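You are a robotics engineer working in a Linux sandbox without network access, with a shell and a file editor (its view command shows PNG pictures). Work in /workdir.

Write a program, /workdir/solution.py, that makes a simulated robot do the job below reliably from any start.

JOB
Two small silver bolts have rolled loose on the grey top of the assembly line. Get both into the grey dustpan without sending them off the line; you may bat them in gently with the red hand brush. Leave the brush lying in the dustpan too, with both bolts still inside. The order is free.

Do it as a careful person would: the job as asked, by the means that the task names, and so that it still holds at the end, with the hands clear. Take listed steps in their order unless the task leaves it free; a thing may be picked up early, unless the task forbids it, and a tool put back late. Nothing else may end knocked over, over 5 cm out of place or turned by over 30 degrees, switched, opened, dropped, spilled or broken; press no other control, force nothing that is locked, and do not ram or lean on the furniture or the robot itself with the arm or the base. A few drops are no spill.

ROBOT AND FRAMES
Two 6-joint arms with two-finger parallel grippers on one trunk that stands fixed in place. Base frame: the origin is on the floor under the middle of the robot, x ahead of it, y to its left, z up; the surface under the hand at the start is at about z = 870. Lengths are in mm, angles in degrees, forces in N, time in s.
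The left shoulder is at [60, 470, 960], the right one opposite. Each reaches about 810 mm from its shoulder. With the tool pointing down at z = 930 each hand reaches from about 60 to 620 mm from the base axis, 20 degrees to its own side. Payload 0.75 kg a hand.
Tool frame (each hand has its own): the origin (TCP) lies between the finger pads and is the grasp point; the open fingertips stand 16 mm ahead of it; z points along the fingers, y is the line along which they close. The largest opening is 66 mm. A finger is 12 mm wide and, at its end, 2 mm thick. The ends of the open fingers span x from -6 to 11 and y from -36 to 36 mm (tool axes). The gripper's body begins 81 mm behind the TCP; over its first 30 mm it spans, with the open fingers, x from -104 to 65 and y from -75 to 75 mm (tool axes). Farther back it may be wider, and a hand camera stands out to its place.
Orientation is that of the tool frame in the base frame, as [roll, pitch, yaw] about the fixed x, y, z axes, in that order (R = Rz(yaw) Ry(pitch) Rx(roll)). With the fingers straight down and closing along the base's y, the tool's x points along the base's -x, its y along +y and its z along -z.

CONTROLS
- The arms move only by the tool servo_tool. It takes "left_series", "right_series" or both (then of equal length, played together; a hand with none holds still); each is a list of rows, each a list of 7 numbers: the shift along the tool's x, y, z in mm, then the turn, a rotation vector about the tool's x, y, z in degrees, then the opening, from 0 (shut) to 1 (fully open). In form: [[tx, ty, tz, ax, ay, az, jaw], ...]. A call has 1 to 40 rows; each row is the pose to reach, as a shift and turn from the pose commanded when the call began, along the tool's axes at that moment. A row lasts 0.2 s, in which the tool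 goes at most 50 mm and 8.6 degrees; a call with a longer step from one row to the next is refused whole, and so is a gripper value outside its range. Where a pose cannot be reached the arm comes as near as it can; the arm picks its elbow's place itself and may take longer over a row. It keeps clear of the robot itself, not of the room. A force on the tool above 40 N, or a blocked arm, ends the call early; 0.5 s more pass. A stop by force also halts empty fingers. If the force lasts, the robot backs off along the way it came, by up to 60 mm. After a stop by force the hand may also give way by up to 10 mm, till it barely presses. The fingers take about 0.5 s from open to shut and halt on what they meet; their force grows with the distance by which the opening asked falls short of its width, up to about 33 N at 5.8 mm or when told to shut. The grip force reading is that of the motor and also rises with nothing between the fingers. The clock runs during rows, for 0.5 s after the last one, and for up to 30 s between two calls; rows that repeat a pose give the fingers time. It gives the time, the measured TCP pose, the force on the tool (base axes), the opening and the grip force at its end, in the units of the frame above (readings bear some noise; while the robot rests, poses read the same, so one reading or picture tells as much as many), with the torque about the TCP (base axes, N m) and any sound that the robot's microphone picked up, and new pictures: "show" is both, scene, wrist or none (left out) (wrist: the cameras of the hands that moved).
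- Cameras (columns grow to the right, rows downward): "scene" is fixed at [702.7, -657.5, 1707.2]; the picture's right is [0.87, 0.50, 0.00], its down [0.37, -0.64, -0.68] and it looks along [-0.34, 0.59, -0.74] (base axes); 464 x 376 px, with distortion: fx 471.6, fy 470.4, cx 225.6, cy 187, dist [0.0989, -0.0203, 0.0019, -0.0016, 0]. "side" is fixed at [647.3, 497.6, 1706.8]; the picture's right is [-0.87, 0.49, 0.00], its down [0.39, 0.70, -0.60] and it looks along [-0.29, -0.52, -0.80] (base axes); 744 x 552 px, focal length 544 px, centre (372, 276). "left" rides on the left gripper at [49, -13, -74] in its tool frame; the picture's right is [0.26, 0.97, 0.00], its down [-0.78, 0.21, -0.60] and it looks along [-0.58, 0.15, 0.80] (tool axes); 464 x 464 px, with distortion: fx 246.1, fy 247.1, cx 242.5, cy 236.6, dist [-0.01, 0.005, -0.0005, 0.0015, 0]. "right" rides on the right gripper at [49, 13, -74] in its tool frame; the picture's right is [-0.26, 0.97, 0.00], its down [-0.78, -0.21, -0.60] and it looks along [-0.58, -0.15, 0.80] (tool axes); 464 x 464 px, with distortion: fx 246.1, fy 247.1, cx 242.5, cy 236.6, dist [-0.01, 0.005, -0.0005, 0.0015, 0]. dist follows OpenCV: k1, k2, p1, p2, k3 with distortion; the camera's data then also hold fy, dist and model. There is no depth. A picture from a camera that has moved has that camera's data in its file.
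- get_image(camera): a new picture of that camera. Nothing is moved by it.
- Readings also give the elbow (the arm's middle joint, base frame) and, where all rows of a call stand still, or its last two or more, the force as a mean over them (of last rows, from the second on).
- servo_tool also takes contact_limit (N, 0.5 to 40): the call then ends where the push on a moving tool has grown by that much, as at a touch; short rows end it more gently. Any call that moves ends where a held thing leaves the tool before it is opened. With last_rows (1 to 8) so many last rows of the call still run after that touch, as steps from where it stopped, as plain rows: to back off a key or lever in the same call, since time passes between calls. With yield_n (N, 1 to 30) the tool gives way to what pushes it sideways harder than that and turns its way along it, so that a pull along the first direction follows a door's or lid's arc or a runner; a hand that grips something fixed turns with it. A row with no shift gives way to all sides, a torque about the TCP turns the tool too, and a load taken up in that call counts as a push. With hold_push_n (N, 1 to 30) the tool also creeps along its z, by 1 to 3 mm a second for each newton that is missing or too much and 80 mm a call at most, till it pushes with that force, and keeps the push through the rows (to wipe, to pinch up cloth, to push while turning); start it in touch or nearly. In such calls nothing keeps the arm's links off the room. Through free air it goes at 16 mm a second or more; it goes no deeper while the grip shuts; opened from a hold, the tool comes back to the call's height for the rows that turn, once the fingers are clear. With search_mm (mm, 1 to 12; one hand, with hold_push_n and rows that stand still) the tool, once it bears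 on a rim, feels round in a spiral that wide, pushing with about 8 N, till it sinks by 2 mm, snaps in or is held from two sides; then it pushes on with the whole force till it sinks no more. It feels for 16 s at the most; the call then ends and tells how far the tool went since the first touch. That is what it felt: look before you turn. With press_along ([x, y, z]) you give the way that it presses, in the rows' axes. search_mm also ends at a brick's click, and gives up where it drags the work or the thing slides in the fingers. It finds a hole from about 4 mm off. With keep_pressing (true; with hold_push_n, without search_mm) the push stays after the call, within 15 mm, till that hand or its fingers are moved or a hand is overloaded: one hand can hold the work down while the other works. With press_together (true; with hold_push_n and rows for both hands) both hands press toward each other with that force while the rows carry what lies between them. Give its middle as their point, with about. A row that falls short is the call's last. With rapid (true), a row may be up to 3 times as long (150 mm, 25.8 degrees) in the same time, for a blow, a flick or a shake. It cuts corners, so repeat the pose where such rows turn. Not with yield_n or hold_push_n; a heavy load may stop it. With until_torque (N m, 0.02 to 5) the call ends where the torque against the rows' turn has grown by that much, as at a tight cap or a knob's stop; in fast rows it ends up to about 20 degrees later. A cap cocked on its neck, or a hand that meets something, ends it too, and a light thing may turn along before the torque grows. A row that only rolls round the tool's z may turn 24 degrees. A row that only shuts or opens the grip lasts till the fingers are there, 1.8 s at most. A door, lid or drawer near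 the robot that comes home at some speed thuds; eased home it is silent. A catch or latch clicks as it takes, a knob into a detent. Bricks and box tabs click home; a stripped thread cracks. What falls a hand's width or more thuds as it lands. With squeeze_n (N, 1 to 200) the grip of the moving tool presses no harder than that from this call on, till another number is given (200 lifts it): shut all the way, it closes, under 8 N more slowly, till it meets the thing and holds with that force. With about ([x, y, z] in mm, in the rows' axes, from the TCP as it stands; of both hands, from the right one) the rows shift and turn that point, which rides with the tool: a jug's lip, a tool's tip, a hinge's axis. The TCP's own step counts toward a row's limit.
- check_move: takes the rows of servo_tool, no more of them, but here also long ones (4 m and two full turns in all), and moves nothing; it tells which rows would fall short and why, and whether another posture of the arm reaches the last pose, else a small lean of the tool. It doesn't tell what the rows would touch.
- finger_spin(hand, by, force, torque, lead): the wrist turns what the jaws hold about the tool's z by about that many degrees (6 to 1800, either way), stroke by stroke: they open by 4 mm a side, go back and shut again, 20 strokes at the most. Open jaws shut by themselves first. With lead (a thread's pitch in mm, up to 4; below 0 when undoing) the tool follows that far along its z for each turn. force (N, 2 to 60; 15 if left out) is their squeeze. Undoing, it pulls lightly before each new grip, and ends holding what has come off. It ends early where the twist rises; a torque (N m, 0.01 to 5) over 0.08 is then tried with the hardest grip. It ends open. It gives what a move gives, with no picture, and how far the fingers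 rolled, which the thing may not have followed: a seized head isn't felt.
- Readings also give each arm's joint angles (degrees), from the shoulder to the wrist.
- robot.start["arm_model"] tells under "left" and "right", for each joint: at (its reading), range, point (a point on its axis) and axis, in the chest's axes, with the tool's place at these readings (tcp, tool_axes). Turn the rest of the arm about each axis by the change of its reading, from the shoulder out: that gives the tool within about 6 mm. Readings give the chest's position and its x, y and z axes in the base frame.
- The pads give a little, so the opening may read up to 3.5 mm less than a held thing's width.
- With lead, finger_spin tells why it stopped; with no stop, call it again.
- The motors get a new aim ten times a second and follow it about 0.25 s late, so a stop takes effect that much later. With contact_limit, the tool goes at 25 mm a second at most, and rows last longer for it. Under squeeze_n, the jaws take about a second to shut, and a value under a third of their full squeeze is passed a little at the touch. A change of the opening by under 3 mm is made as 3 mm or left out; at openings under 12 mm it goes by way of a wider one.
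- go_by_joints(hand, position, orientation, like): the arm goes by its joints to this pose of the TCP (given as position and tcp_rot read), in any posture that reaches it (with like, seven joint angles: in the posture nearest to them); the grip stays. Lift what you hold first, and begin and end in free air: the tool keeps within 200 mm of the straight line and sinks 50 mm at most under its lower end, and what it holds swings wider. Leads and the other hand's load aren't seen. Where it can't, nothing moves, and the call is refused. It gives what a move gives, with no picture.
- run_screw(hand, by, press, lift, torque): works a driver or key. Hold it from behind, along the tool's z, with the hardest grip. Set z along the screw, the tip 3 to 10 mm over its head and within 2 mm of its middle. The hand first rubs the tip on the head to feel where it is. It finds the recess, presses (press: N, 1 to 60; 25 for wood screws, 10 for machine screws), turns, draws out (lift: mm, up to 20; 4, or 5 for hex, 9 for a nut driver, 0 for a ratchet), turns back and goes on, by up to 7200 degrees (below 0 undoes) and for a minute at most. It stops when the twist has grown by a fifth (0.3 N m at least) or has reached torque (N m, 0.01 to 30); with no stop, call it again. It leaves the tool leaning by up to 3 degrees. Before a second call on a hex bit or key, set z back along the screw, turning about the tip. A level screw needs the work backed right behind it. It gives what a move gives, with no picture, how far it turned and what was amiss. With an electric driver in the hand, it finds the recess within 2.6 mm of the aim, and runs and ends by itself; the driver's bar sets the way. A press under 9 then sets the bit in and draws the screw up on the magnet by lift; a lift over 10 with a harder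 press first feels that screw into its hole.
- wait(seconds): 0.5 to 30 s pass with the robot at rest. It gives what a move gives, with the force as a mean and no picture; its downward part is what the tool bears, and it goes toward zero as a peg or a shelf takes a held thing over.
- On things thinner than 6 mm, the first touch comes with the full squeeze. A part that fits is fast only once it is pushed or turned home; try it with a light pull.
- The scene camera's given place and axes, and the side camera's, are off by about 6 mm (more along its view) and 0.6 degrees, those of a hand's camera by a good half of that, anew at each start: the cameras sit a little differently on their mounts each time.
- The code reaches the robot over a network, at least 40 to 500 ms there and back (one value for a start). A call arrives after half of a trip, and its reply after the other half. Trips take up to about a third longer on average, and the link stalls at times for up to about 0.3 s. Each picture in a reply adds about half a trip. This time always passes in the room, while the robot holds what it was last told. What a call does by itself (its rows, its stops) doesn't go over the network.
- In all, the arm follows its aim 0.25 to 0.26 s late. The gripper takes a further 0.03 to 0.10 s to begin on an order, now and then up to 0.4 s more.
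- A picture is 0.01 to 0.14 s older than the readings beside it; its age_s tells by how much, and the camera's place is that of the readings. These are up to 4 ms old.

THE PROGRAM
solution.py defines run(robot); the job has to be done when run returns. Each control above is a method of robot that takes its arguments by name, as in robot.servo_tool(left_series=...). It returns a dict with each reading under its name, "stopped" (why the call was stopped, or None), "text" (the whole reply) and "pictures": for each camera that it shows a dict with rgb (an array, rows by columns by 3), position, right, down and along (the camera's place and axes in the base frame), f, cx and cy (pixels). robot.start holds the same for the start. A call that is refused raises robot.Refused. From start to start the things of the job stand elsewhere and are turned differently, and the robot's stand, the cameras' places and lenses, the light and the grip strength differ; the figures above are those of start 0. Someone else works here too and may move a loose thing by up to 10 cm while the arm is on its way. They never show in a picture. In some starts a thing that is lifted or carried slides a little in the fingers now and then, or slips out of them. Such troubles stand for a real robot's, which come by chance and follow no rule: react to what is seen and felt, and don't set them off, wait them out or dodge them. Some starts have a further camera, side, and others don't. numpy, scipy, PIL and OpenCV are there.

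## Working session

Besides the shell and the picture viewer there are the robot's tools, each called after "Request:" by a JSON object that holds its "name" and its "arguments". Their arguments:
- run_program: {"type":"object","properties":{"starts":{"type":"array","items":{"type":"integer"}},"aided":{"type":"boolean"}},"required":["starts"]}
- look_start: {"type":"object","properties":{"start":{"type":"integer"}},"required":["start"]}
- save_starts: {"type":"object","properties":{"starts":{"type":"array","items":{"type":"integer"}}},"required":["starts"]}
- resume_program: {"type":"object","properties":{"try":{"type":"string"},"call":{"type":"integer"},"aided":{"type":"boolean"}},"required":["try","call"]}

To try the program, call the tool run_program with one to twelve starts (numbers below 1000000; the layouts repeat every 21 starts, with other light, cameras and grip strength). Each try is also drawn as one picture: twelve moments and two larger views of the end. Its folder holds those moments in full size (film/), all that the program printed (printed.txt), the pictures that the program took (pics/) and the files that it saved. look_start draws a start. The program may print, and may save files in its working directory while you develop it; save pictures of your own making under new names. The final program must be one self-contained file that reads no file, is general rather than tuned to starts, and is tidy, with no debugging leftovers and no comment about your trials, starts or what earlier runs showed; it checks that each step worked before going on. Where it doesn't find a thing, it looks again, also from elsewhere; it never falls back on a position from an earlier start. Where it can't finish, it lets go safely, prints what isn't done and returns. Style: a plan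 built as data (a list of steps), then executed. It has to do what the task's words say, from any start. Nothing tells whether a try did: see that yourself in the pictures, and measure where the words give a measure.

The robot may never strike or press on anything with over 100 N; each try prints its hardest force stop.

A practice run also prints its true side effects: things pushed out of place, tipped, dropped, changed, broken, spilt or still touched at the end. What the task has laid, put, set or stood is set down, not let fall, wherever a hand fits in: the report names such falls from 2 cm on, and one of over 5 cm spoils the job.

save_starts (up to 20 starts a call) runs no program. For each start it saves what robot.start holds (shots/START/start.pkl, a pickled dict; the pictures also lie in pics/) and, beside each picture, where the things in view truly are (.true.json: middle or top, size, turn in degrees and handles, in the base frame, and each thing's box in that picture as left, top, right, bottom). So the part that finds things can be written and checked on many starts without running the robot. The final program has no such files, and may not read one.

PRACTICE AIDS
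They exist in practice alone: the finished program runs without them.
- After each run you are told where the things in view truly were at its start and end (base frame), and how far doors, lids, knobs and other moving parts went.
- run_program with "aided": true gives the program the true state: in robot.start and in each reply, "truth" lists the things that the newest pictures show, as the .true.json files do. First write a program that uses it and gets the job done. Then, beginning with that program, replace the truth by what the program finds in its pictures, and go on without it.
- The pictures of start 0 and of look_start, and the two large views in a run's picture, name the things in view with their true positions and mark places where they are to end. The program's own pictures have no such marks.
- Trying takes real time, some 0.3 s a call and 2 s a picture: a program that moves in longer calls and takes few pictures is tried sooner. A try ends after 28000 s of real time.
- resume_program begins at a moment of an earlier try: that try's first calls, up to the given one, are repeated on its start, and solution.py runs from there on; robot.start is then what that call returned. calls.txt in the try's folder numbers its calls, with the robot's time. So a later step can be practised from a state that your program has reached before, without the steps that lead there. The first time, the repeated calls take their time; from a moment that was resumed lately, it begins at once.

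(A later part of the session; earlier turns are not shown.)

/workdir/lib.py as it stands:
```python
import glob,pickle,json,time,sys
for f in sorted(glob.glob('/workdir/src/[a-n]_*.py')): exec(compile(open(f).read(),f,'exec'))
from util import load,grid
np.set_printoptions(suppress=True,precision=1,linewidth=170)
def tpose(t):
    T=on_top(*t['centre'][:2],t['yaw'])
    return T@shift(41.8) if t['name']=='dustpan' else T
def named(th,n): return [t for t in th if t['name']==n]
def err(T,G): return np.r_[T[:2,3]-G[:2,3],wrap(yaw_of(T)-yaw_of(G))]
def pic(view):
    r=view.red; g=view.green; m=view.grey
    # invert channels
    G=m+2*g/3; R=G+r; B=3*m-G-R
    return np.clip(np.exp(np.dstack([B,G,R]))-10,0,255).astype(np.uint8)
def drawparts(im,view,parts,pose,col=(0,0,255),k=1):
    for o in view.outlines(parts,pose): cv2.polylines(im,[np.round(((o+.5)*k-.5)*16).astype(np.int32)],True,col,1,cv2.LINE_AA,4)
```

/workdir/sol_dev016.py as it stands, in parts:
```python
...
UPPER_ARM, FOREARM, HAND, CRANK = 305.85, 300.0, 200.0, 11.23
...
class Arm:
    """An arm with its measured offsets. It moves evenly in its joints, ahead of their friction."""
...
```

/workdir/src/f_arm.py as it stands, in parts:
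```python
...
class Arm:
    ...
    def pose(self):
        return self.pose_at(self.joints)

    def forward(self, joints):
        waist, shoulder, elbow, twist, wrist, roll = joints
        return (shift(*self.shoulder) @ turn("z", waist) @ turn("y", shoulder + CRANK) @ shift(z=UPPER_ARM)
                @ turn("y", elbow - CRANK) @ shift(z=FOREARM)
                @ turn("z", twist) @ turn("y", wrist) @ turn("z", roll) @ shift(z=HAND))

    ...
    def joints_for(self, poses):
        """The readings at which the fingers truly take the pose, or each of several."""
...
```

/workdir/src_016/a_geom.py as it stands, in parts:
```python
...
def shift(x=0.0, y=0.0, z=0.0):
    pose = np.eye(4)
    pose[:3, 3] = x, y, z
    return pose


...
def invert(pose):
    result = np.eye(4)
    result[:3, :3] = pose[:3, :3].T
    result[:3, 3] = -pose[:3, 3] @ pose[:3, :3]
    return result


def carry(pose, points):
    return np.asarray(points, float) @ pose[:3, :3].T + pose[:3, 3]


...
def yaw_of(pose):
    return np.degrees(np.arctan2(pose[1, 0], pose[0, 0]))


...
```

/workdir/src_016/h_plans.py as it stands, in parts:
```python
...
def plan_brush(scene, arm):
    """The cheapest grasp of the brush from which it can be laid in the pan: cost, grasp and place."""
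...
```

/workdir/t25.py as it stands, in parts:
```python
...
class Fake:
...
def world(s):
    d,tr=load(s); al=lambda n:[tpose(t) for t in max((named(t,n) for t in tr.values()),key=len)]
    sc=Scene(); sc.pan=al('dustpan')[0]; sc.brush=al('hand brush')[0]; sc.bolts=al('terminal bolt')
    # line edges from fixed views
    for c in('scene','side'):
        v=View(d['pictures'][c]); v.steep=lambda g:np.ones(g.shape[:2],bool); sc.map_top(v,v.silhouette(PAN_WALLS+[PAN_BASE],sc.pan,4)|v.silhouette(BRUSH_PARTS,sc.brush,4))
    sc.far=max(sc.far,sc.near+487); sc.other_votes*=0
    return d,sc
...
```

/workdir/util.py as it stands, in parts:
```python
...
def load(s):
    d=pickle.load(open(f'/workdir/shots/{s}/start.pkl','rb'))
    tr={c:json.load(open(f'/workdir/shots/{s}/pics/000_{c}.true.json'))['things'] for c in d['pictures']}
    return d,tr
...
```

```bash
cd /workdir && cat src/x3.py src/x4.py src/x5.py src/xbase.py; cat t52.py; head -c 5000 runs/016_start17/dev.txt
```

```text
def run(robot):
    arm=Arm(robot,'right'); np.set_printoptions(suppress=True,precision=1); arm.opening=0
    def rep(tag,t0):
        r=arm.reading; print(tag,'q',arm.joints[[1,2,4]],'lag',(arm.joints-arm.command)[[1,2,4]],'F %.0f'%np.linalg.norm(r['right_force']),'z %.0f'%(arm.pose[2,3]-TOP),'dt %.1f'%(r['time_s']-t0),(r['stopped'] or '')[:80])
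    def gj(c):
        pose=arm.forward(c); t0=arm.reading['time_s']
        try:
            arm.call("go_by_joints", hand='right', position=pose[:3, 3].tolist(),orientation=Rotation.from_matrix(pose[:3, :3]).as_euler("xyz", degrees=True).tolist(),like=np.insert(c*arm.mirror,2,0).tolist()); arm.command=c
        except Setback as e: print('  ',str(e)[:200])
        rep('gj',t0)
    def sv(c,n):
        c0=arm.command; s=(1-np.cos(np.pi*np.arange(1,n+1)/n))/2; t0=arm.reading['time_s']
        try: arm.play(np.vstack([c0+np.outer(s,c-c0),c]))
        except Setback as e: pass
        rep('sv',t0)
        if arm.reading['stopped']: gj(c)
    q0=arm.joints.copy(); print(q0)
    def Q(sh,el): return np.array([q0[0],sh,el,q0[3],q0[[1,2,4]].sum()-sh-el,q0[5]])
    gj(Q(30,60)); 
    S=((45,30),(40,42),(42,38),(36,50),(45,30),(30,60))
    for sh,el in S: gj(Q(sh,el))
    for sh,el in S: sv(Q(sh,el),12)
def run(robot):
    def rep(tag,r):
        b=[t for t in r.get('truth',[]) if 'brush' in t['name']]
        print(tag, r['time_s'], r['right_position'], 'w', r['right_grip_width'], r['right_grasp_force'], b and (b[0]['centre'], b[0]['yaw'], b[0]['tilt']), r['stopped'])
    for k in range(6):
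        r=robot.servo_tool(right_series=[[0,0,0,0,0,0,0]]*(1+3*k),show='scene'); rep('hold',r)
def run(robot):
    arm=Arm(robot,'right'); np.set_printoptions(suppress=True,precision=2); arm.opening=0
    def rep(tag):
        r=arm.reading; F=np.array(r['right_force']); w=carry(arm.pose,(0,0,-HAND))-arm.shoulder; w/=np.linalg.norm(w)
        print(tag,'q',arm.joints[[1,2]],'lag',(arm.joints-arm.command)[[1,2]],'Fr %.0f Fz %.0f'%(F@w,F[2]),'z %.0f'%(arm.pose[2,3]-TOP),(r['stopped'] or '')[:18])
    def gj(c):
        pose=arm.forward(c)
        try:
            arm.call("go_by_joints", hand='right', position=pose[:3, 3].tolist(),orientation=Rotation.from_matrix(pose[:3, :3]).as_euler("xyz", degrees=True).tolist(),like=np.insert(c*arm.mirror,2,0).tolist()); arm.command=c
        except Setback as e: print('  gj stop')
    def sv(d,n,tag):
        c0=arm.command; c=c0+[0,d[0],d[1],0,-d[0]-d[1],0]; s=(1-np.cos(np.pi*np.arange(1,n+1)/n))/2
        try: arm.play(np.vstack([c0+np.outer(s,c-c0),c]))
        except Setback as e: pass
        rep(tag+str(d)+str(n))
    def Q(sh,el): return np.array([45,sh,el,0,130-sh-el,0.])
    gj(Q(25,60)); gj(Q(25,42)); rep('s')
    for el in (42,32):
        for de,n in ((-1,6),(-1,25),(0,12),(-3,12)):
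            gj(Q(38,el-4)); gj(Q(48,el)); rep('at')
            sv((-2.5,-1),3,'  load'); sv((-7,de),n,'  up')
import pickle, time
import numpy as np, cv2
from scipy.spatial.transform import Rotation as Rot

def rotz(a): return Rot.from_euler('z', a, degrees=True).as_matrix()
def roty(a): return Rot.from_euler('y', a, degrees=True).as_matrix()
DOWN = np.diag([-1., 1., -1.])
def tool(heading, tilt=0.): return rotz(heading) @ roty(-tilt) @ DOWN
LOG=[]
class Arm:
    def __init__(s, robot, side):
        s.robot, s.side = robot, side
        s.r = robot.start
        s.cp, s.cR = s.p.copy(), s.R.copy()
        s.jaw = 1.
        s.sh = np.array(robot.start['arm_model'][side]['point'][1])+np.array(robot.start['chest position'])
    @property
    def p(s): return np.array(s.r[s.side+'_position'], float)
    @property
    def R(s): return Rot.from_euler('xyz', s.r[s.side+'_tcp_rot'], degrees=True).as_matrix()
    def radial(s,p): return np.degrees(np.arctan2(p[1]-s.sh[1],p[0]-s.sh[0]))
    def go(s, p, R, jaw=None, step=30., show='none', hold=0, tag='', **kw):
        if jaw is not None: s.jaw = jaw
        d = s.cR.T @ (np.array(p,float)-s.cp); w = Rot.from_matrix(s.cR.T@R).as_rotvec(degrees=True)
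        n = int(min(40-hold,max(1,np.ceil(max(np.linalg.norm(d)/step, np.linalg.norm(w)/5.2)*1.0))))
        u = (1-np.cos(np.pi*np.arange(1,n+1)/n))/2
        rows=[[*map(float,d*a),*map(float,w*a),s.jaw] for a in u]; rows+= [rows[-1]]*hold
        if show!='none': kw['show']=show
        s.r = s.robot.servo_tool(**{s.side+'_series':rows}, **kw)
        s.cp, s.cR = np.array(p,float), R
        e=s.p-s.cp; er=Rot.from_matrix(s.R@s.cR.T).as_rotvec(degrees=True)
        print(f"{s.side} {tag} t={s.r['time_s']} cmd={np.round(s.cp)} err={np.round(e,1)} rot={np.round(er,1)} F={s.r[s.side+'_force']} w={s.r[s.side+'_grip_width']} q={s.r[s.side+'_joint angles']} stop={s.r['stopped']}")
        LOG.append(dict(side=s.side,tag=tag,cp=s.cp,cR=s.cR,r=s.r))
        return s.r
def thing(robot,name): return [t for t in robot.start['truth'] if t['name']==name]
def save(): pickle.dump(LOG,open('log.pkl','wb'))
A_,B_,C_,OFF=305.85,300.,200.,11.23
def ik(p,R,sh,side):
    W=np.asarray(p,float)-C_*R[:,2]-sh; h=np.degrees(np.arctan2(W[1],W[0])); r=np.hypot(W[0],W[1])
    c=(W@W-A_**2-B_**2)/(2*A_*B_)
    if c>np.cos(np.radians(16)): return None
    b=np.arccos(c); al=np.arctan2(r,W[2])-np.arctan2(B_*np.sin(b),A_+B_*np.cos(b))
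    M=(rotz(h)@roty(np.degrees(al+b))).T@R; e=Rot.from_matrix(M).as_euler('ZYZ',degrees=True); s=1 if side=='right' else -1
    return np.array([s*h,np.degrees(al)-OFF,np.degrees(b)+OFF,s*e[0],e[1],s*e[2]])
def fk(q,sh,side):
    s=1 if side=='right' else -1
    H=rotz(s*q[0]); F=H@roty(q[1]+q[2]); R=F@rotz(s*q[3])@roty(q[4])@rotz(s*q[5])
    return sh+A_*(H@roty(q[1]+OFF))[:,2]+B_*F[:,2]+C_*R[:,2],R
from show import *
ims=[]
for r,i in (('16.24',25),('16.6',21),('16.27',1),('16.29',30),('16.23',5),('16.26',24),('14.27',-1),('16.17',5),('14.23',-1),('16.38',5),('14.26',-1),('16.13',5)):
    e=getlog(r)[i]; rgb=e['pic']['rgb']; c=np.log(cv2.GaussianBlur(rgb.astype(np.float32),(0,0),1.5)+10)
    y=c[...,1]-c[...,2]; y-=np.median(y); red=c[...,0]-c[...,1]; red-=np.median(red)
    s=np.minimum(y,(red+0.05)*2)
    im=rgb[...,::-1].copy(); im[(s>0.10)]=(0,200,255); im[(s>0.18)]=(0,255,0); im[red>0.35]=(255,0,255)
    ims.append(cv2.resize(im,(330,330),interpolation=cv2.INTER_AREA))
cv2.imwrite('v/a.png',grid(ims,4))
[0 0] TRUTH terminal bolt [687. 250. 875.] -11
[0 0] TRUTH dustpan [628. -18. 902.] 161
[0 0] TRUTH terminal bolt [760. 189. 875.] -101
[0 0] TRUTH hand brush [ 553. -306.  909.] 165
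[1 2] move l to [246. 664. 242.] err [0. 0. 0.] rot 0.0 w 65.9 el 96.4 F 3 T
[3 5] move r to [274. -95. 249.] err [-0.3  0.2  0. ] rot 0.1 w 65.9 el 54.4 F 2 T
[5 10] move l to [290. 450. 270.] err [-3.6 -0.4  4.2] rot 1.2 w 65.9 el 96.9 F 12
[6 15] move r to [ 437. -101.  222.] err [-0.4 -1.7  1.6] rot 0.3 w 65.9 el 59.7 F 6
[7 15] look #0 right discover_pan lean 22
[7 15] find_pan 0.80 n98 (593,-8,0 y160)
[8 21] move r to [467. -99. 196.] err [-0.2 -0.6  2. ] rot 0.1 w 65.9 el 63.3 F 8
[9 21] look #1 right calibrate lean 26
[9 21] find_pan 0.77 n93 (594,-1,0 y160) d 6.7
[10 26] move r to [498. -92. 177.] err [2.2 0.7 2.4] rot 0.7 w 65.9 el 59.3 F 15
[11 26] look #2 right calibrate lean 32
[11 26] find_pan 0.83 n90 (592,2,0 y160) d 9.8
[12 35] move r to [477. -69. 177.] err [-0.9 -0.5 -6.6] rot 1.1 w 65.9 el 59.9 F 10
[13 35] look #3 right calibrate lean 30
[13 35] find_pan 0.81 n90 (590,-6,0 y160) d 4.2
[14 42] move r to [485. -83. 150.] err [-0.5  0.8 -0.6] rot 0.2 w 65.9 el 69.5 F 11
[15 42] look #4 right calibrate lean 30
[15 42] find_pan 0.82 n91 (590,-2,0 y160) d 7.1
[15 42] measure_offsets right off [-0.9 -0.1  0.   1.7  0.5 -1.7] cam [-0.7 -3.  -5.8 -0.1  0.  -0. ] mount [-0.6  1.3  4.8] pan (590,-7,0 y161) misfit [0.6 0.8 0.7 0.6] scores [0.77, 0.83, 0.81, 0.82]
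[15 42] study found (688,247,0 y148) (765,193,0 y-67) (828,142,0 y-64) known 0+3 edges 372 840 brush None
[15 42] study found (689,247,0 y152) known 0+3 edges 372 837 brush None
[15 42] study found (690,247,0 y153) known 0+3 edges 342 837 brush None
[15 42] study found  known 0+3 edges 342 837 brush None
[16 49] move r to [ 513. -250.  210.] err [ 0.5 -0.1 -1.3] rot 0.3 w 65.9 el 51.7 F 3
[17 49] look #5 right search lean 10
[17 49] study found  known 0+3 edges 342 840 brush (553,-307,0 y164)
[18 53] move r to [ 475. -333.  263.] err [-0.8  0.3  2.6] rot 0.4 w 65.9 el 57.9 F 23
[19 53] look #6 right sight_brush lean 6
[19 53] study found  known 0+3 edges 342 840 brush (554,-309,0 y165)
[19 53] plan_brush cost 53 [ 507. -296.   57.] lean 35 roll 0 open 66 q [ 32.  15. 105. -40.  42.  73.] u 48 place (-24,-12,3 y48)
[20 59] move r to [ 365. -204.  297.] err [-1.5 -2.6  5.7] rot 0.8 w 65.9 el 86.6 F 17
[21 66] move l to [464.  98. 196.] err [1.  2.  1.9] rot 0.3 w 65.9 el 63.8 F 21
[22 66] look #7 left calibrate lean 26
[22 66] find_pan 0.79 n89 (594,-1,0 y165) d 7.6
[23 72] move l to [474.  68. 177.] err [ 0.5 -1.6  2.8] rot 0.6 w 65.9 el 59.7 F 20
[24 72] look #8 left calibrate lean 32
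[24 72] find_pan 0.80 n89 (592,0,0 y164) d 7.4
[25 80] move l to [496.  91. 177.] err [-0.3  1.2 -4.6] rot 0.8 w 65.9 el 60.2 F 8
[26 80] look #9 left calibrate lean 30
[26 80] find_pan 0.77 n89 (595,-3,0 y164) d 6.4
[27 86] move l to [482.  81. 150.] err [ 1.  -1.1 -5.6] rot 0.7 w 65.9 el 69.5 F 26
[28 86] look #10 left calibrate lean 29
[28 86] find_pan 0.73 n74 (592,-5,0 y165) d 2.9
[28 86] measure_offsets left off [-0.  -0.2 -0.1 -0.4  0.3  3.5] cam [ 0.3  1.8 -2.4  0.1  0.   0. ] mount [ 0.5 -2.2  2.1] pan (587,-6,0 y161) misfit [1.  0.5 0.3 0.4] scores [0.79, 0.8, 0.77, 0.73]
[28 86] study found (762,187,0 y81) known 0+3 edges 342 840 brush (554,-309,0 y165)
[28 86] study found  known 0+3 edges 336 840 brush (554,-309,0 y165)
[28 86] study found (761,186,0 y85) known 0+3 edges 336 840 brush (554,-309,0 y165)
[28 86] study found (755,180,0 y-84) known 0+3 edges 336 840 brush (554,-309,0 y165)
[28 86] plan_bolt_grasp (755,180,0 y-84) cost 105 [749. 182.  16.] lean 50 roll 0 open 59 q [-24.  61.  36.  12.  33. -18.]
[28 86] plan_bolt_grasp (690,247,0 y153) cost 10 [687. 249.  18.] lean 30 roll 0 open 37 q [-18.  49.  52.  -5.  50.   6.]
[28 86] plan_bolt_grasp (828,142,0 y-64) cost inf 
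[29 96] move l to [627. 269. 124.] err [-0.7  0.7  1.2] rot 0.4 w 65.9 el 53.2 F 29
[30 96] look #11 left take_bolt lean 22
[30 96] study found (689,247,0 y169) (763,187,0 y78) known 0+3 edges 336 840 brush (554,-309,0 y165)
[30 96] plan_bolt_grasp (689,247,0 y169) cost 11 [686. 248.  18.] lean 30 roll 0 open 41 q [-20.  48.  52.   1.  49.  -5.]
[31 100] move l to [653. 259.  88.] err [ 0.8 -0.4  0.3] rot 0.2 w 65.9 el 59.9 F 9
[32 100] look #12 left take_bolt lean 30
[32 100] study found (689,247,0 y167) (764,187,0 y75) known 0+3 edges 336 840 brush (554,-309,0 y165)
[32 100] plan_bolt_grasp (689,247,0 y167) cost 11 [686. 248.  18.] lean 30 roll 0 open 41 q [-19.  49.  52.   0.  49.  -3.]
[33 103] move l to [677. 251.  63.] err [-0.6  1.2 -0.4] rot 0.3 w 41.1 el 52.2 F 29
[34 105] move l to [679. 250.  53.] err [0.4 0.5 0.7] rot 0.3 w 41.1 el 51.5 F 28
[35 107] move l to [684. 249.  32.] err [-0.3  0.1 -0.1] rot 0.3 w 41.1 el 52.2 F 5
[36 109] move l to [686. 248.  16.] err [-0.2  0.7  4.6] rot 0.1 w 41.1 el 52.2 F 18 T
[37 111] move l to [686. 248.  12.] err [2.1 0.1 8.6] rot 1.0 w 41.1 el 52
```

```bash
cd /workdir && ls runs/016_start27 && cp runs/016_start27/film.png v/a.png && cat runs/016_start27/printed.txt | head -30
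```

```text
calls.txt
dev.txt
film
film.png
glides.pkl
log.pkl
pics
printed.txt
solution.py
Setback in 'put one bolt in the dustpan': no place for the bolt is within reach
Setback in 'put one bolt in the dustpan': no place for the bolt is within reach
Setback in 'put one bolt in the dustpan': no place for the bolt is within reach
Setback in 'put one bolt in the dustpan': no place for the bolt is within reach
Setback in 'put the other bolt in the dustpan': no place for the bolt is within reach
Setback in 'put the other bolt in the dustpan': no place for the bolt is within reach
Setback in 'put the other bolt in the dustpan': no place for the bolt is within reach
Setback in 'put the other bolt in the dustpan': no place for the bolt is within reach
Setback in 'put the other bolt in the dustpan': the bolt is no longer where it was seen
Setback in 'lay the brush in the dustpan': the brush cannot be brought to the pan
Setback in 'lay the brush in the dustpan': the brush cannot be brought to the pan
Setback in 'lay the brush in the dustpan': the brush cannot be brought to the pan
Setback in 'lay the brush in the dustpan': the brush cannot be brought to the pan
Setback in 'lay the brush in the dustpan': the brush cannot be brought to the pan
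Setback in 'lay the brush in the dustpan': the brush cannot be brought to the pan
Not done: put the other bolt in the dustpan; lay the brush in the dustpan
pics 50 cpu 76
```

View /workdir/v/a.png

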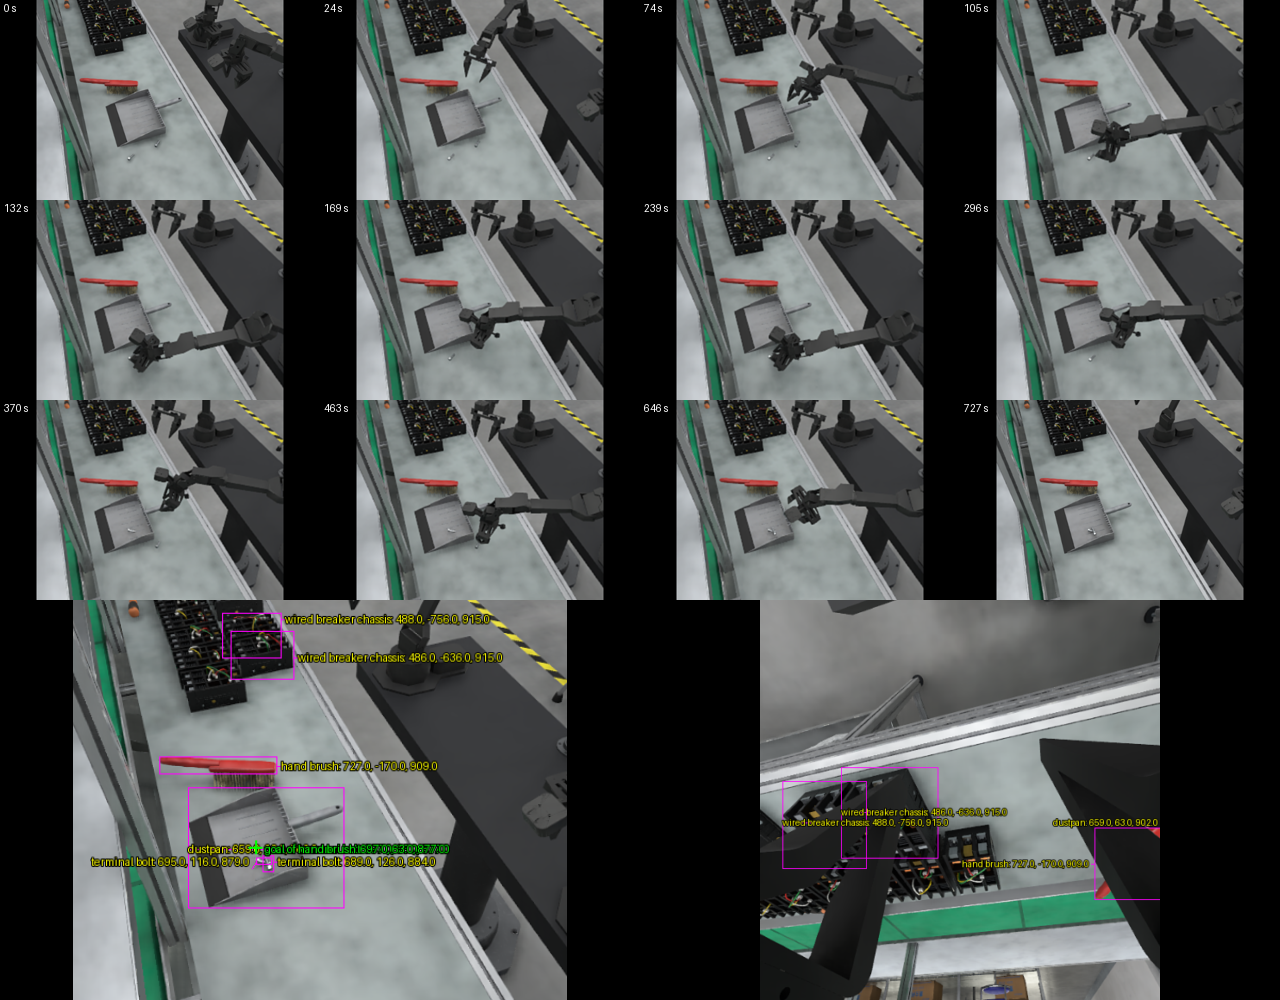

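```bash
cd /workdir && cat t50.py; for r in 017_start24 018_start17 019_start6; do echo == $r; head -c 3000 runs/$r/printed.txt; done
```

```text
from show import *
for f in sorted(glob.glob('runs/01[3-6]_*/log.pkl')):
    L=pickle.load(open(f,'rb')); o=[]
    D=[l for l in open(f.replace('log.pkl','dev.txt')) if ' check_grip [' in l]
    k=0
    for e in L:
        if e['caller'][-1]!='check_grip': continue
        b=named(e['truth'],'hand brush')
        if not b or k>=len(D): continue
        b=b[0]; h=e['hand']; raw=invert(e['calib'][0])@h
        hd=np.array(b['handles'][0]); ax=np.array([np.cos(np.radians(b['yaw'])),np.sin(np.radians(b['yaw']))])
        u=(raw[:2,3]-b['centre'][:2])@ax
        c=np.array(D[k].split('[')[2].split(']')[0].split(),float); k+=1
        o.append(f"u {u:.0f} dz {raw[2,3]-b['centre'][2]:.0f} tilt {b['tilt']} fit {c[[0,2,4]].round()}")
    print(f[5:16],' | '.join(o))
== 017_start24
[{'name': 'hand brush', 'centre': [606.0, 28.0, 919.0], 'size': [284.0, 36.0, 78.0], 'yaw': -122.0, 'tilt': 1, 'foot_top_z': [879.0, 960.0], 'handles': [[650.0, 100.0, 945.0]]}]
hold 298.1 [577.6, -11.8, 934.9] [-174.0, 35.5, -116.0] w 35.4 F [-2.0, -2.3, -2.4] ([606.0, 28.0, 919.0], -122.0, 1, [879.0, 960.0])
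42 299.3 [577.6, -12.0, 934.8] [-174.0, 35.4, -116.0] w 42.5 F [-2.8, -1.7, -1.0] ([612.0, 23.0, 913.0], -134.0, 6, [872.0, 955.0])
42 300.5 [577.4, -11.8, 934.9] [-174.0, 35.4, -116.0] w 42.5 F [-2.2, -1.3, -1.8] ([612.0, 23.0, 913.0], -134.0, 6, [872.0, 955.0])
66 302.2 [577.3, -11.8, 934.9] [-174.0, 35.4, -116.0] w 66.0 F [-1.9, -1.5, -2.1] ([609.0, 26.0, 913.0], -134.0, 0, [873.0, 953.0])
66 303.4 [577.2, -11.7, 934.9] [-174.0, 35.4, -116.0] w 66.0 F [-2.0, -1.2, -1.0] ([608.0, 27.0, 913.0], -134.0, 1, [873.0, 953.0])
== 018_start17
s q [25.7 42.4] lag [0.7 0.4] Fr -28 Fz -14 z 314 
at q [48.7 41.4] lag [ 0.7 -0.6] Fr 6 Fz 5 z 111 
  load(-2.5, -1)3 q [48.7 40.9] lag [ 3.2 -0.1] Fr -0 Fz -6 z 108 
  up(-7, -1)6 q [41.7 40. ] lag [3.2 0. ] Fr -2 Fz -7 z 180 
at q [48.5 41.9] lag [ 0.5 -0.1] Fr 7 Fz 5 z 111 
  load(-2.5, -1)3 q [48.5 41.4] lag [3.  0.4] Fr -7 Fz -8 z 107 
  up(-7, -1)25 q [41.5 40.3] lag [3.  0.3] Fr 1 Fz -6 z 180 
at q [48.7 41.4] lag [ 0.7 -0.6] Fr 7 Fz 6 z 111 
  load(-2.5, -1)3 q [48.7 41.4] lag [3.2 0.4] Fr -4 Fz -8 z 104 
  up(-7, 0)12 q [41.4 41.4] lag [2.9 0.4] Fr 25 Fz 1 z 176 
at q [48.6 41.6] lag [ 0.6 -0.4] Fr 6 Fz 6 z 111 
  load(-2.5, -1)3 q [48.6 41.7] lag [3.1 0.7] Fr -2 Fz -8 z 103 
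  up(-7, -3)12 q [41.7 38.5] lag [3.2 0.5] Fr -3 Fz -8 z 187 
at q [48.7 31.3] lag [ 0.7 -0.7] Fr 6 Fz 7 z 164 
  load(-2.5, -1)3 q [48.7 31.8] lag [3.2 0.8] Fr 2 Fz -8 z 154 
  up(-7, -1)6 q [41.6 30.4] lag [3.1 0.4] Fr -5 Fz -8 z 229 
at q [48.7 31.4] lag [ 0.7 -0.6] Fr 6 Fz 6 z 163 
  load(-2.5, -1)3 q [48.7 30.9] lag [ 3.2 -0.1] Fr -4 Fz -8 z 159 
  up(-7, -1)25 q [41.9 29.8] lag [ 3.4 -0.2] Fr -3 Fz -8 z 230 
at q [48.7 31.5] lag [ 0.7 -0.5] Fr 2 Fz 5 z 163 
  load(-2.5, -1)3 q [48.4 31.6] lag [2.9 0.6] Fr 34 Fz 5 z 160 
  up(-7, 0)12 q [41.7 31.1] lag [3.2 0.1] Fr -5 Fz -8 z 225 
at q [48.7 31.5] lag [ 0.7 -0.5] Fr 3 Fz 5 z 163 
  load(-2.5, -1)3 q [48.7 31.6] lag [3.2 0.6] Fr 2 Fz -7 z 155 
  up(-7, -3)12 q [41.5 27.9] lag [ 3.  -0.1] Fr 30 Fz 8 z 244 
== 019_start6
hold 275.6 [561.4, -177.8, 1122.3] w 35.5 32.9 ([672.0, -223.0, 1104.0], 157.0, 2) None
hold 277.3 [561.4, -177.7, 1122.4] w 35.5 33.3 ([672.0, -223.0, 1104.0], 157.0, 2) None
hold 279.5 [561.3, -177.7, 1122.6] w 35.5 33.0 ([672.0, -223.0, 1104.0], 157.0, 2) None
hold 282.4 [561.6, -177.7, 1122.9] w 35.5 32.6 ([672.0, -222.0, 1104.0], 157.0, 2) None
hold 285.9 [561.5, -177.6, 1123.1] w 35.5 33.3 ([672.0, -222.0, 1104.0], 157.0, 2) None
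hold 290.0 [561.5, -177.5, 1123.3] w 35.5 32.9 ([672.0, -222.0, 1104.0], 157.0, 2) None
```

```bash
cd /workdir && grep -h -B2 -A1 STOP runs/016_start{17,38,39}/dev.txt | cut -c1-170 | head -90
```

```text
[71 189] grip l 0 -> 31.4 z 18.7 F 15
[71 189] plan_bolt_release cost 34 [581. -73.  21.] lean 52 roll 0 open 47 q [-46.  63.  33.   2.  32.  -5.] in pan [-20.   70.   11.2]
[72 193] STOP stopped in row 7 (left hand): the force on the tool passed its limit at 40 N (the readings are from after the stop); the commanded elbows 31.8 87.0
[72 193] __init__ SETBACK the left arm stopped in row 7 (left hand): the force on the tool passed its limit at 40 N (the readings are fr
[74 196] STOP stopped in row 7 (left hand): the force on the tool passed its limit at 40 N (the readings are from after the stop); the commanded elbows 29.0 87.0
[74 196] __init__ SETBACK the left arm stopped in row 7 (left hand): the force on the tool passed its limit at 40 N (the readings are fr
--
[77 201] move r to [ 364. -206.  303.] err [-3.8 -2.   5.3] rot 0.9 w 65.9 el 87.0 F 1 T
[78 202] plan_bolt_release cost 33 [581. -73.  21.] lean 52 roll 0 open 47 q [-46.  63.  33.   2.  32.  -5.] in pan [-20.   70.   11.2]
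[79 206] STOP stopped in row 7 (left hand): the force on the tool passed its limit at 40 N (the readings are from after the stop); the commanded elbows 28.4 86.9
[79 206] __init__ SETBACK the left arm stopped in row 7 (left hand): the force on the tool passed its limit at 40 N (the readings are fr
[81 209] STOP stopped in row 6 (left hand): the force on the tool passed its limit at 40 N (the readings are from after the stop); the commanded elbows 29.1 86.8
[81 209] __init__ SETBACK the left arm stopped in row 6 (left hand): the force on the tool passed its limit at 40 N (the readings are fr
--
[84 214] move r to [ 360. -208.  308.] err [-0.2  0.3  1.2] rot 0.1 w 65.9 el 86.8 F 2 T
[85 215] plan_bolt_release cost 44 [560. -75.  21.] lean 52 roll 0 open 47 q [-44.  60.  38. -26.  33.  30.] in pan [-0.  80.  11.2]
[86 220] STOP stopped in row 11 (left hand): the force on the tool passed its limit at 40 N (the readings are from after the stop); the commande elbows 27.8 86.6
[86 220] __init__ SETBACK the left arm stopped in row 11 (left hand): the force on the tool passed its limit at 40 N (the readings are f
[88 224] STOP stopped in row 9 (left hand): the force on the tool passed its limit at 40 N (the readings are from after the stop); the commanded elbows 28.1 86.6
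[88 224] __init__ SETBACK the left arm stopped in row 9 (left hand): the force on the tool passed its limit at 40 N (the readings are fr
--
[91 228] move r to [ 359. -208.  309.] err [0.1 0.1 1.9] rot 0.2 w 65.9 el 86.5 F 1 T
[92 229] plan_bolt_release cost 48 [543.  23.  24.] lean 35 roll 0 open 47 q [-43.  44.  61.   1.  40.  -5.] in pan [ 50.  -10.   12.4]
[93 234] STOP stopped in row 9 (left hand): the force on the tool passed its limit at 40 N (the readings are from after the stop); the commanded elbows 29.0 86.5
[93 234] __init__ SETBACK the left arm stopped in row 9 (left hand): the force on the tool passed its limit at 40 N (the readings are fr
[95 238] STOP stopped in row 10 (left hand): the force on the tool passed its limit at 40 N (the readings are from after the stop); the commande elbows 29.1 86.5
[95 238] __init__ SETBACK the left arm stopped in row 10 (left hand): the force on the tool passed its limit at 40 N (the readings are f
--
[108 265] grip l 47 -> 47.0 z 22.1 F 14
[109 267] move l to [579. -72.  47.] err [ 0.5 -0.5 -2.8] rot 0.2 w 47.0 el 33.1 F 8 T
[110 269] STOP stopped in row 8 (left hand): the force on the tool passed its limit at 40 N (the readings are from after the stop); the commanded elbows 32.3 87.2
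[110 269] __init__ SETBACK the left arm stopped in row 8 (left hand): the force on the tool passed its limit at 40 N (the readings are fr
--
[74 181] plan_bolt_release cost 35 [581. -76.  21.] lean 52 roll 0 open 47 q [-46.  63.  32.   1.  33.  -5.] in pan [-20.   70.   11.2]
[75 186] move l to [750. 188.  86.] err [ -0.   -1.5 -12.9] rot 1.1 w 31.1 el 29.4 F 8
[76 188] STOP stopped in row 6 (left hand): the force on the tool passed its limit at 40 N (the readings are from after the stop); the commanded elbows 29.3 86.9
[76 188] __init__ SETBACK the left arm stopped in row 6 (left hand): the force on the tool passed its limit at 40 N (the readings are fr
[78 190] STOP stopped in row 3 (left hand): the force on the tool passed its limit at 40 N (the readings are from after the stop); the commanded elbows 30.3 86.9
[78 190] __init__ SETBACK the left arm stopped in row 3 (left hand): the force on the tool passed its limit at 40 N (the readings are fr
--
[81 194] move r to [ 363. -207.  303.] err [-3.7 -1.9  4.8] rot 0.9 w 65.9 el 86.9 F 1 T
[82 195] plan_bolt_release cost 45 [560. -78.  21.] lean 52 roll 0 open 47 q [-44.  61.  38. -26.  34.  31.] in pan [ 0.  80.  11.2]
[83 199] STOP stopped in row 9 (left hand): the force on the tool passed its limit at 40 N (the readings are from after the stop); the commanded elbows 29.8 86.8
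[83 199] __init__ SETBACK the left arm stopped in row 9 (left hand): the force on the tool passed its limit at 40 N (the readings are fr
[85 203] STOP stopped in row 10 (left hand): the force on the tool passed its limit at 40 N (the readings are from after the stop); the commande elbows 29.3 86.8
[85 203] __init__ SETBACK the left arm stopped in row 10 (left hand): the force on the tool passed its limit at 40 N (the readings are f
--
[101 236] study found (490,38,0 y85) (598,-6,0 y131) known 2+0 edges 234 726 brush (380,-169,0 y4)
[101 236] plan_brush cost 60 [ 413. -167.   57.] lean 35 roll 0 open 66 q [  34.   48.   46.   20.  112. -146.] u 33 place (-24,12,3 y-48)
[107 254] STOP stopped in row 7 (right hand): the force on the tool passed its limit at 40 N (the readings are from after the stop); the commande elbows 92.0 29.4
[107 254] __init__ SETBACK the right arm stopped in row 7 (right hand): the force on the tool passed its limit at 40 N (the readings are 
[109 257] STOP stopped in row 7 (right hand): the force on the tool passed its limit at 40 N (the readings are from after the stop); the commande elbows 92.0 28.1
[109 257] __init__ SETBACK the right arm stopped in row 7 (right hand): the force on the tool passed its limit at 40 N (the readings are 
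[110 258] move l to [332. 224. 304.] err [-1.8  1.  -0.7] rot 0.1 w 66.0 el 92.1 F 1 T
[112 261] STOP stopped in row 4 (right hand): the force on the tool passed its limit at 40 N (the readings are from after the stop); the commande elbows 92.0 25.9
[112 261] __init__ SETBACK the right arm stopped in row 4 (right hand): the force on the tool passed its limit at 40 N (the readings are 
[114 263] move r to [ 434. -177.  213.] err [ 1.8  0.8 -3.8] rot 0.3 w 66.0 el 29.2 F 21 T
[116 267] STOP stopped in row 10 (right hand): the force on the tool passed its limit at 40 N (the readings are from after the stop); the command elbows 92.1 29.0
[116 267] __init__ SETBACK the right arm stopped in row 10 (right hand): the force on the tool passed its limit at 40 N (the readings are
[118 271] STOP stopped in row 13 (right hand): the force on the tool passed its limit at 40 N (the readings are from after the stop); the command elbows 92.1 26.9
[118 271] __init__ SETBACK the right arm stopped in row 13 (right hand): the force on the tool passed its limit at 40 N (the readings are
```

```bash
cd /workdir && cat > t60.py <<'E'
from show import *
from t25 import Fake
G=[]
for f in sorted(glob.glob('runs/01[56]_*/glides.pkl')):
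    for g in pickle.load(open(f,'rb')):
        if not g['touching']: G.append(g)
d,_=load(0); A={s:Arm(Fake(d),s) for s in('left','right')}
def feats(g):
    a=A[g['side']]; T=a.forward(g['end']); return np.linalg.norm(T[:2,3]-a.shoulder[:2]), np.linalg.norm(carry(T,(0,0,-HAND))[:2]-a.shoulder[:2]), (g['load'] or 0)>1
F=np.array([feats(g) for g in G],float); print(len(G),F.mean(0))
way=np.array([g['target']-g['start'] for g in G]); lag=np.array([g['end']-g['command'] for g in G])
np.set_printoptions(precision=4)
for j in (1,2,4):
  for name,m in (('fall',way[:,j]<-1),('rise',way[:,j]>1)):
    for k in (0,1):
        X=np.c_[np.ones(m.sum()),F[m,k]-F[:,k].mean(),F[m,2]]; c=np.linalg.lstsq(X,lag[m,j],rcond=None)[0]
        print(j,name,k,m.sum(),c,'sd',lag[m,j].std().round(2),(lag[m,j]-X@c).std().round(2))
E
python3 t60.py
```

```text
1119 [572.9 494.7   0.1]
1 fall 0 353 [2.6622 0.0042 0.4602] sd 0.61 0.26
1 fall 1 353 [2.6867 0.0051 0.4619] sd 0.61 0.24
1 rise 0 458 [0.3899 0.0017 0.2935] sd 0.29 0.24
1 rise 1 458 [0.3813 0.0021 0.3173] sd 0.29 0.24
2 fall 0 323 [ 0.7324 -0.0001  0.3595] sd 0.42 0.4
2 fall 1 323 [ 0.7367 -0.0004  0.359 ] sd 0.42 0.4
2 rise 0 377 [-0.0424 -0.0001  0.238 ] sd 0.34 0.33
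2 rise 1 377 [-0.041  -0.0001  0.2327] sd 0.34 0.33
4 fall 0 568 [ 0.3011  0.0007 -0.0372] sd 0.3 0.29
4 fall 1 568 [0.3087 0.0002 0.002 ] sd 0.3 0.3
4 rise 0 443 [-0.0648  0.0006 -0.0008] sd 0.3 0.29
4 rise 1 443 [-0.0708  0.0005  0.0124] sd 0.3 0.3
```

```bash
cd /workdir && cat > t61.py <<'E'
from t25 import *
for s in eval(sys.argv[1]):
    d,sc=world(s); L,R=Arm(Fake(d),'left'),Arm(Fake(d),'right'); P=sc.pan
    o=f"{s} pan {P[:2,3].round()} y{yaw_of(P):.0f} D {np.linalg.norm(P[:2,3]-L.shoulder[:2]):.0f} {np.linalg.norm(P[:2,3]-R.shoulder[:2]):.0f} brush {sc.brush[:2,3].round()} y{yaw_of(sc.brush):.0f} D {np.linalg.norm(sc.brush[:2,3]-R.shoulder[:2]):.0f}"
    for dx in eval(sys.argv[2]):
        sc.pan=shift(*dx)@P; c,g,pl=plan_brush(sc,R); o+=f" | {dx} {c:.0f}"
        if g: rel=pl@invert(sc.brush)@g.pose; o+=f" u{carry(invert(sc.brush),g.pose[:3,3])[0]:.0f} el {R.joints_for(g.pose)[2]:.0f}>{R.joints_for(rel)[2]:.0f}"
    print(o,flush=True)
E
python3 t61.py "range(21)" "[(0,0)]"; python3 t61.py "[6,8,9,10,3]" "[(-30,-28),(58,0),(90,0),(0,90)]"
```

```text
0 pan [564.  27.] y85 D 671 708 brush [ 403. -360.] y47 D 360 | (0, 0) 90 u22 el 126>41
1 pan [575. -37.] y9 D 723 673 brush [ 403. -323.] y-21 D 373 | (0, 0) 59 u37 el 119>40
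2 pan [566. -26.] y5 D 708 673 brush [ 638. -286.] y155 D 606 | (0, 0) 63 u33 el 71>39
3 pan [562. -11.] y-2 D 695 680 brush [ 737. -257.] y-153 D 710 | (0, 0) 60 u33 el 45>39
4 pan [538.  39.] y4 D 643 698 brush [ 593. -245.] y-21 D 578 | (0, 0) 66 u37 el 60>39
5 pan [494. 100.] y0 D 570 716 brush [ 456. -169.] y128 D 497 | (0, 0) 80 u63 el 63>44
6 pan [644.  50.] y0 D 719 782 brush [ 727. -170.] y158 D 731 | (0, 0) 190 u109 el 40>32
7 pan [517.   3.] y176 D 654 658 brush [ 495. -335.] y-90 D 455 | (0, 0) 45 u33 el 93>52
8 pan [594.  50.] y0 D 679 745 brush [ 646. -208.] y22 D 642 | (0, 0) 111 u-58 el 89>44
9 pan [569.  64.] y164 D 651 737 brush [ 518. -289.] y16 D 493 | (0, 0) 88 u-33 el 111>47
10 pan [587. -55.] y-92 D 743 671 brush [ 425. -325.] y26 D 393 | (0, 0) 51 u37 el 114>40
11 pan [523. -70.] y-12 D 711 612 brush [ 634. -276.] y175 D 606 | (0, 0) 40 u33 el 71>55
12 pan [457.  70.] y-178 D 564 670 brush [ 508. -225.] y-14 D 511 | (0, 0) 53 u37 el 84>42
13 pan [560. -29.] y-27 D 707 667 brush [ 542. -260.] y1 D 526 | (0, 0) 46 u37 el 77>44
14 pan [557. -13.] y-12 D 693 675 brush [ 329. -274.] y-30 D 333 | (0, 0) 53 u37 el 120>39
15 pan [540. -54.] y170 D 710 635 brush [ 395. -319.] y-28 D 368 | (0, 0) 45 u37 el 115>50
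16 pan [606. -16.] y-1 D 731 710 brush [ 563. -304.] y155 D 529 | (0, 0) 84 u63 el 101>46
17 pan [588.  -4.] y161 D 710 704 brush [ 553. -306.] y165 D 520 | (0, 0) 51 u48 el 105>43
18 pan [568.  23.] y-84 D 677 708 brush [ 390. -166.] y5 D 449 | (0, 0) 75 u37 el 102>41
19 pan [554. -43.] y-4 D 712 653 brush [ 566. -345.] y100 D 521 | (0, 0) 51 u37 el 65>41
20 pan [494.   0.] y0 D 639 640 brush [ 596. -237.] y-145 D 584 | (0, 0) 46 u33 el 88>49
6 pan [644.  50.] y0 D 719 782 brush [ 727. -170.] y158 D 731 | (-30, -28) 143 u94 el 43>37 | (58, 0) inf | (90, 0) inf | (0, 90) inf
8 pan [594.  50.] y0 D 679 745 brush [ 646. -208.] y22 D 642 | (-30, -28) 77 u22 el 44>41 | (58, 0) 124 u-83 el 91>47 | (90, 0) 130 u-108 el 93>45 | (0, 90) 132 u-108 el 93>54
9 pan [569.  64.] y164 D 651 737 brush [ 518. -289.] y16 D 493 | (-30, -28) 63 u37 el 95>44 | (58, 0) 110 u-58 el 121>48 | (90, 0) 115 u-58 el 125>44 | (0, 90) 119 u-58 el 125>39
10 pan [587. -55.] y-92 D 743 671 brush [ 425. -325.] y26 D 393 | (-30, -28) 37 u37 el 114>48 | (58, 0) 80 u37 el 119>41 | (90, 0) 116 u-33 el 128>48 | (0, 90) 91 u-33 el 132>50
3 pan [562. -11.] y-2 D 695 680 brush [ 737. -257.] y-153 D 710 | (-30, -28) 50 u33 el 45>56 | (58, 0) 88 u79 el 77>47 | (90, 0) 100 u79 el 77>36 | (0, 90) 88 u79 el 77>42
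```

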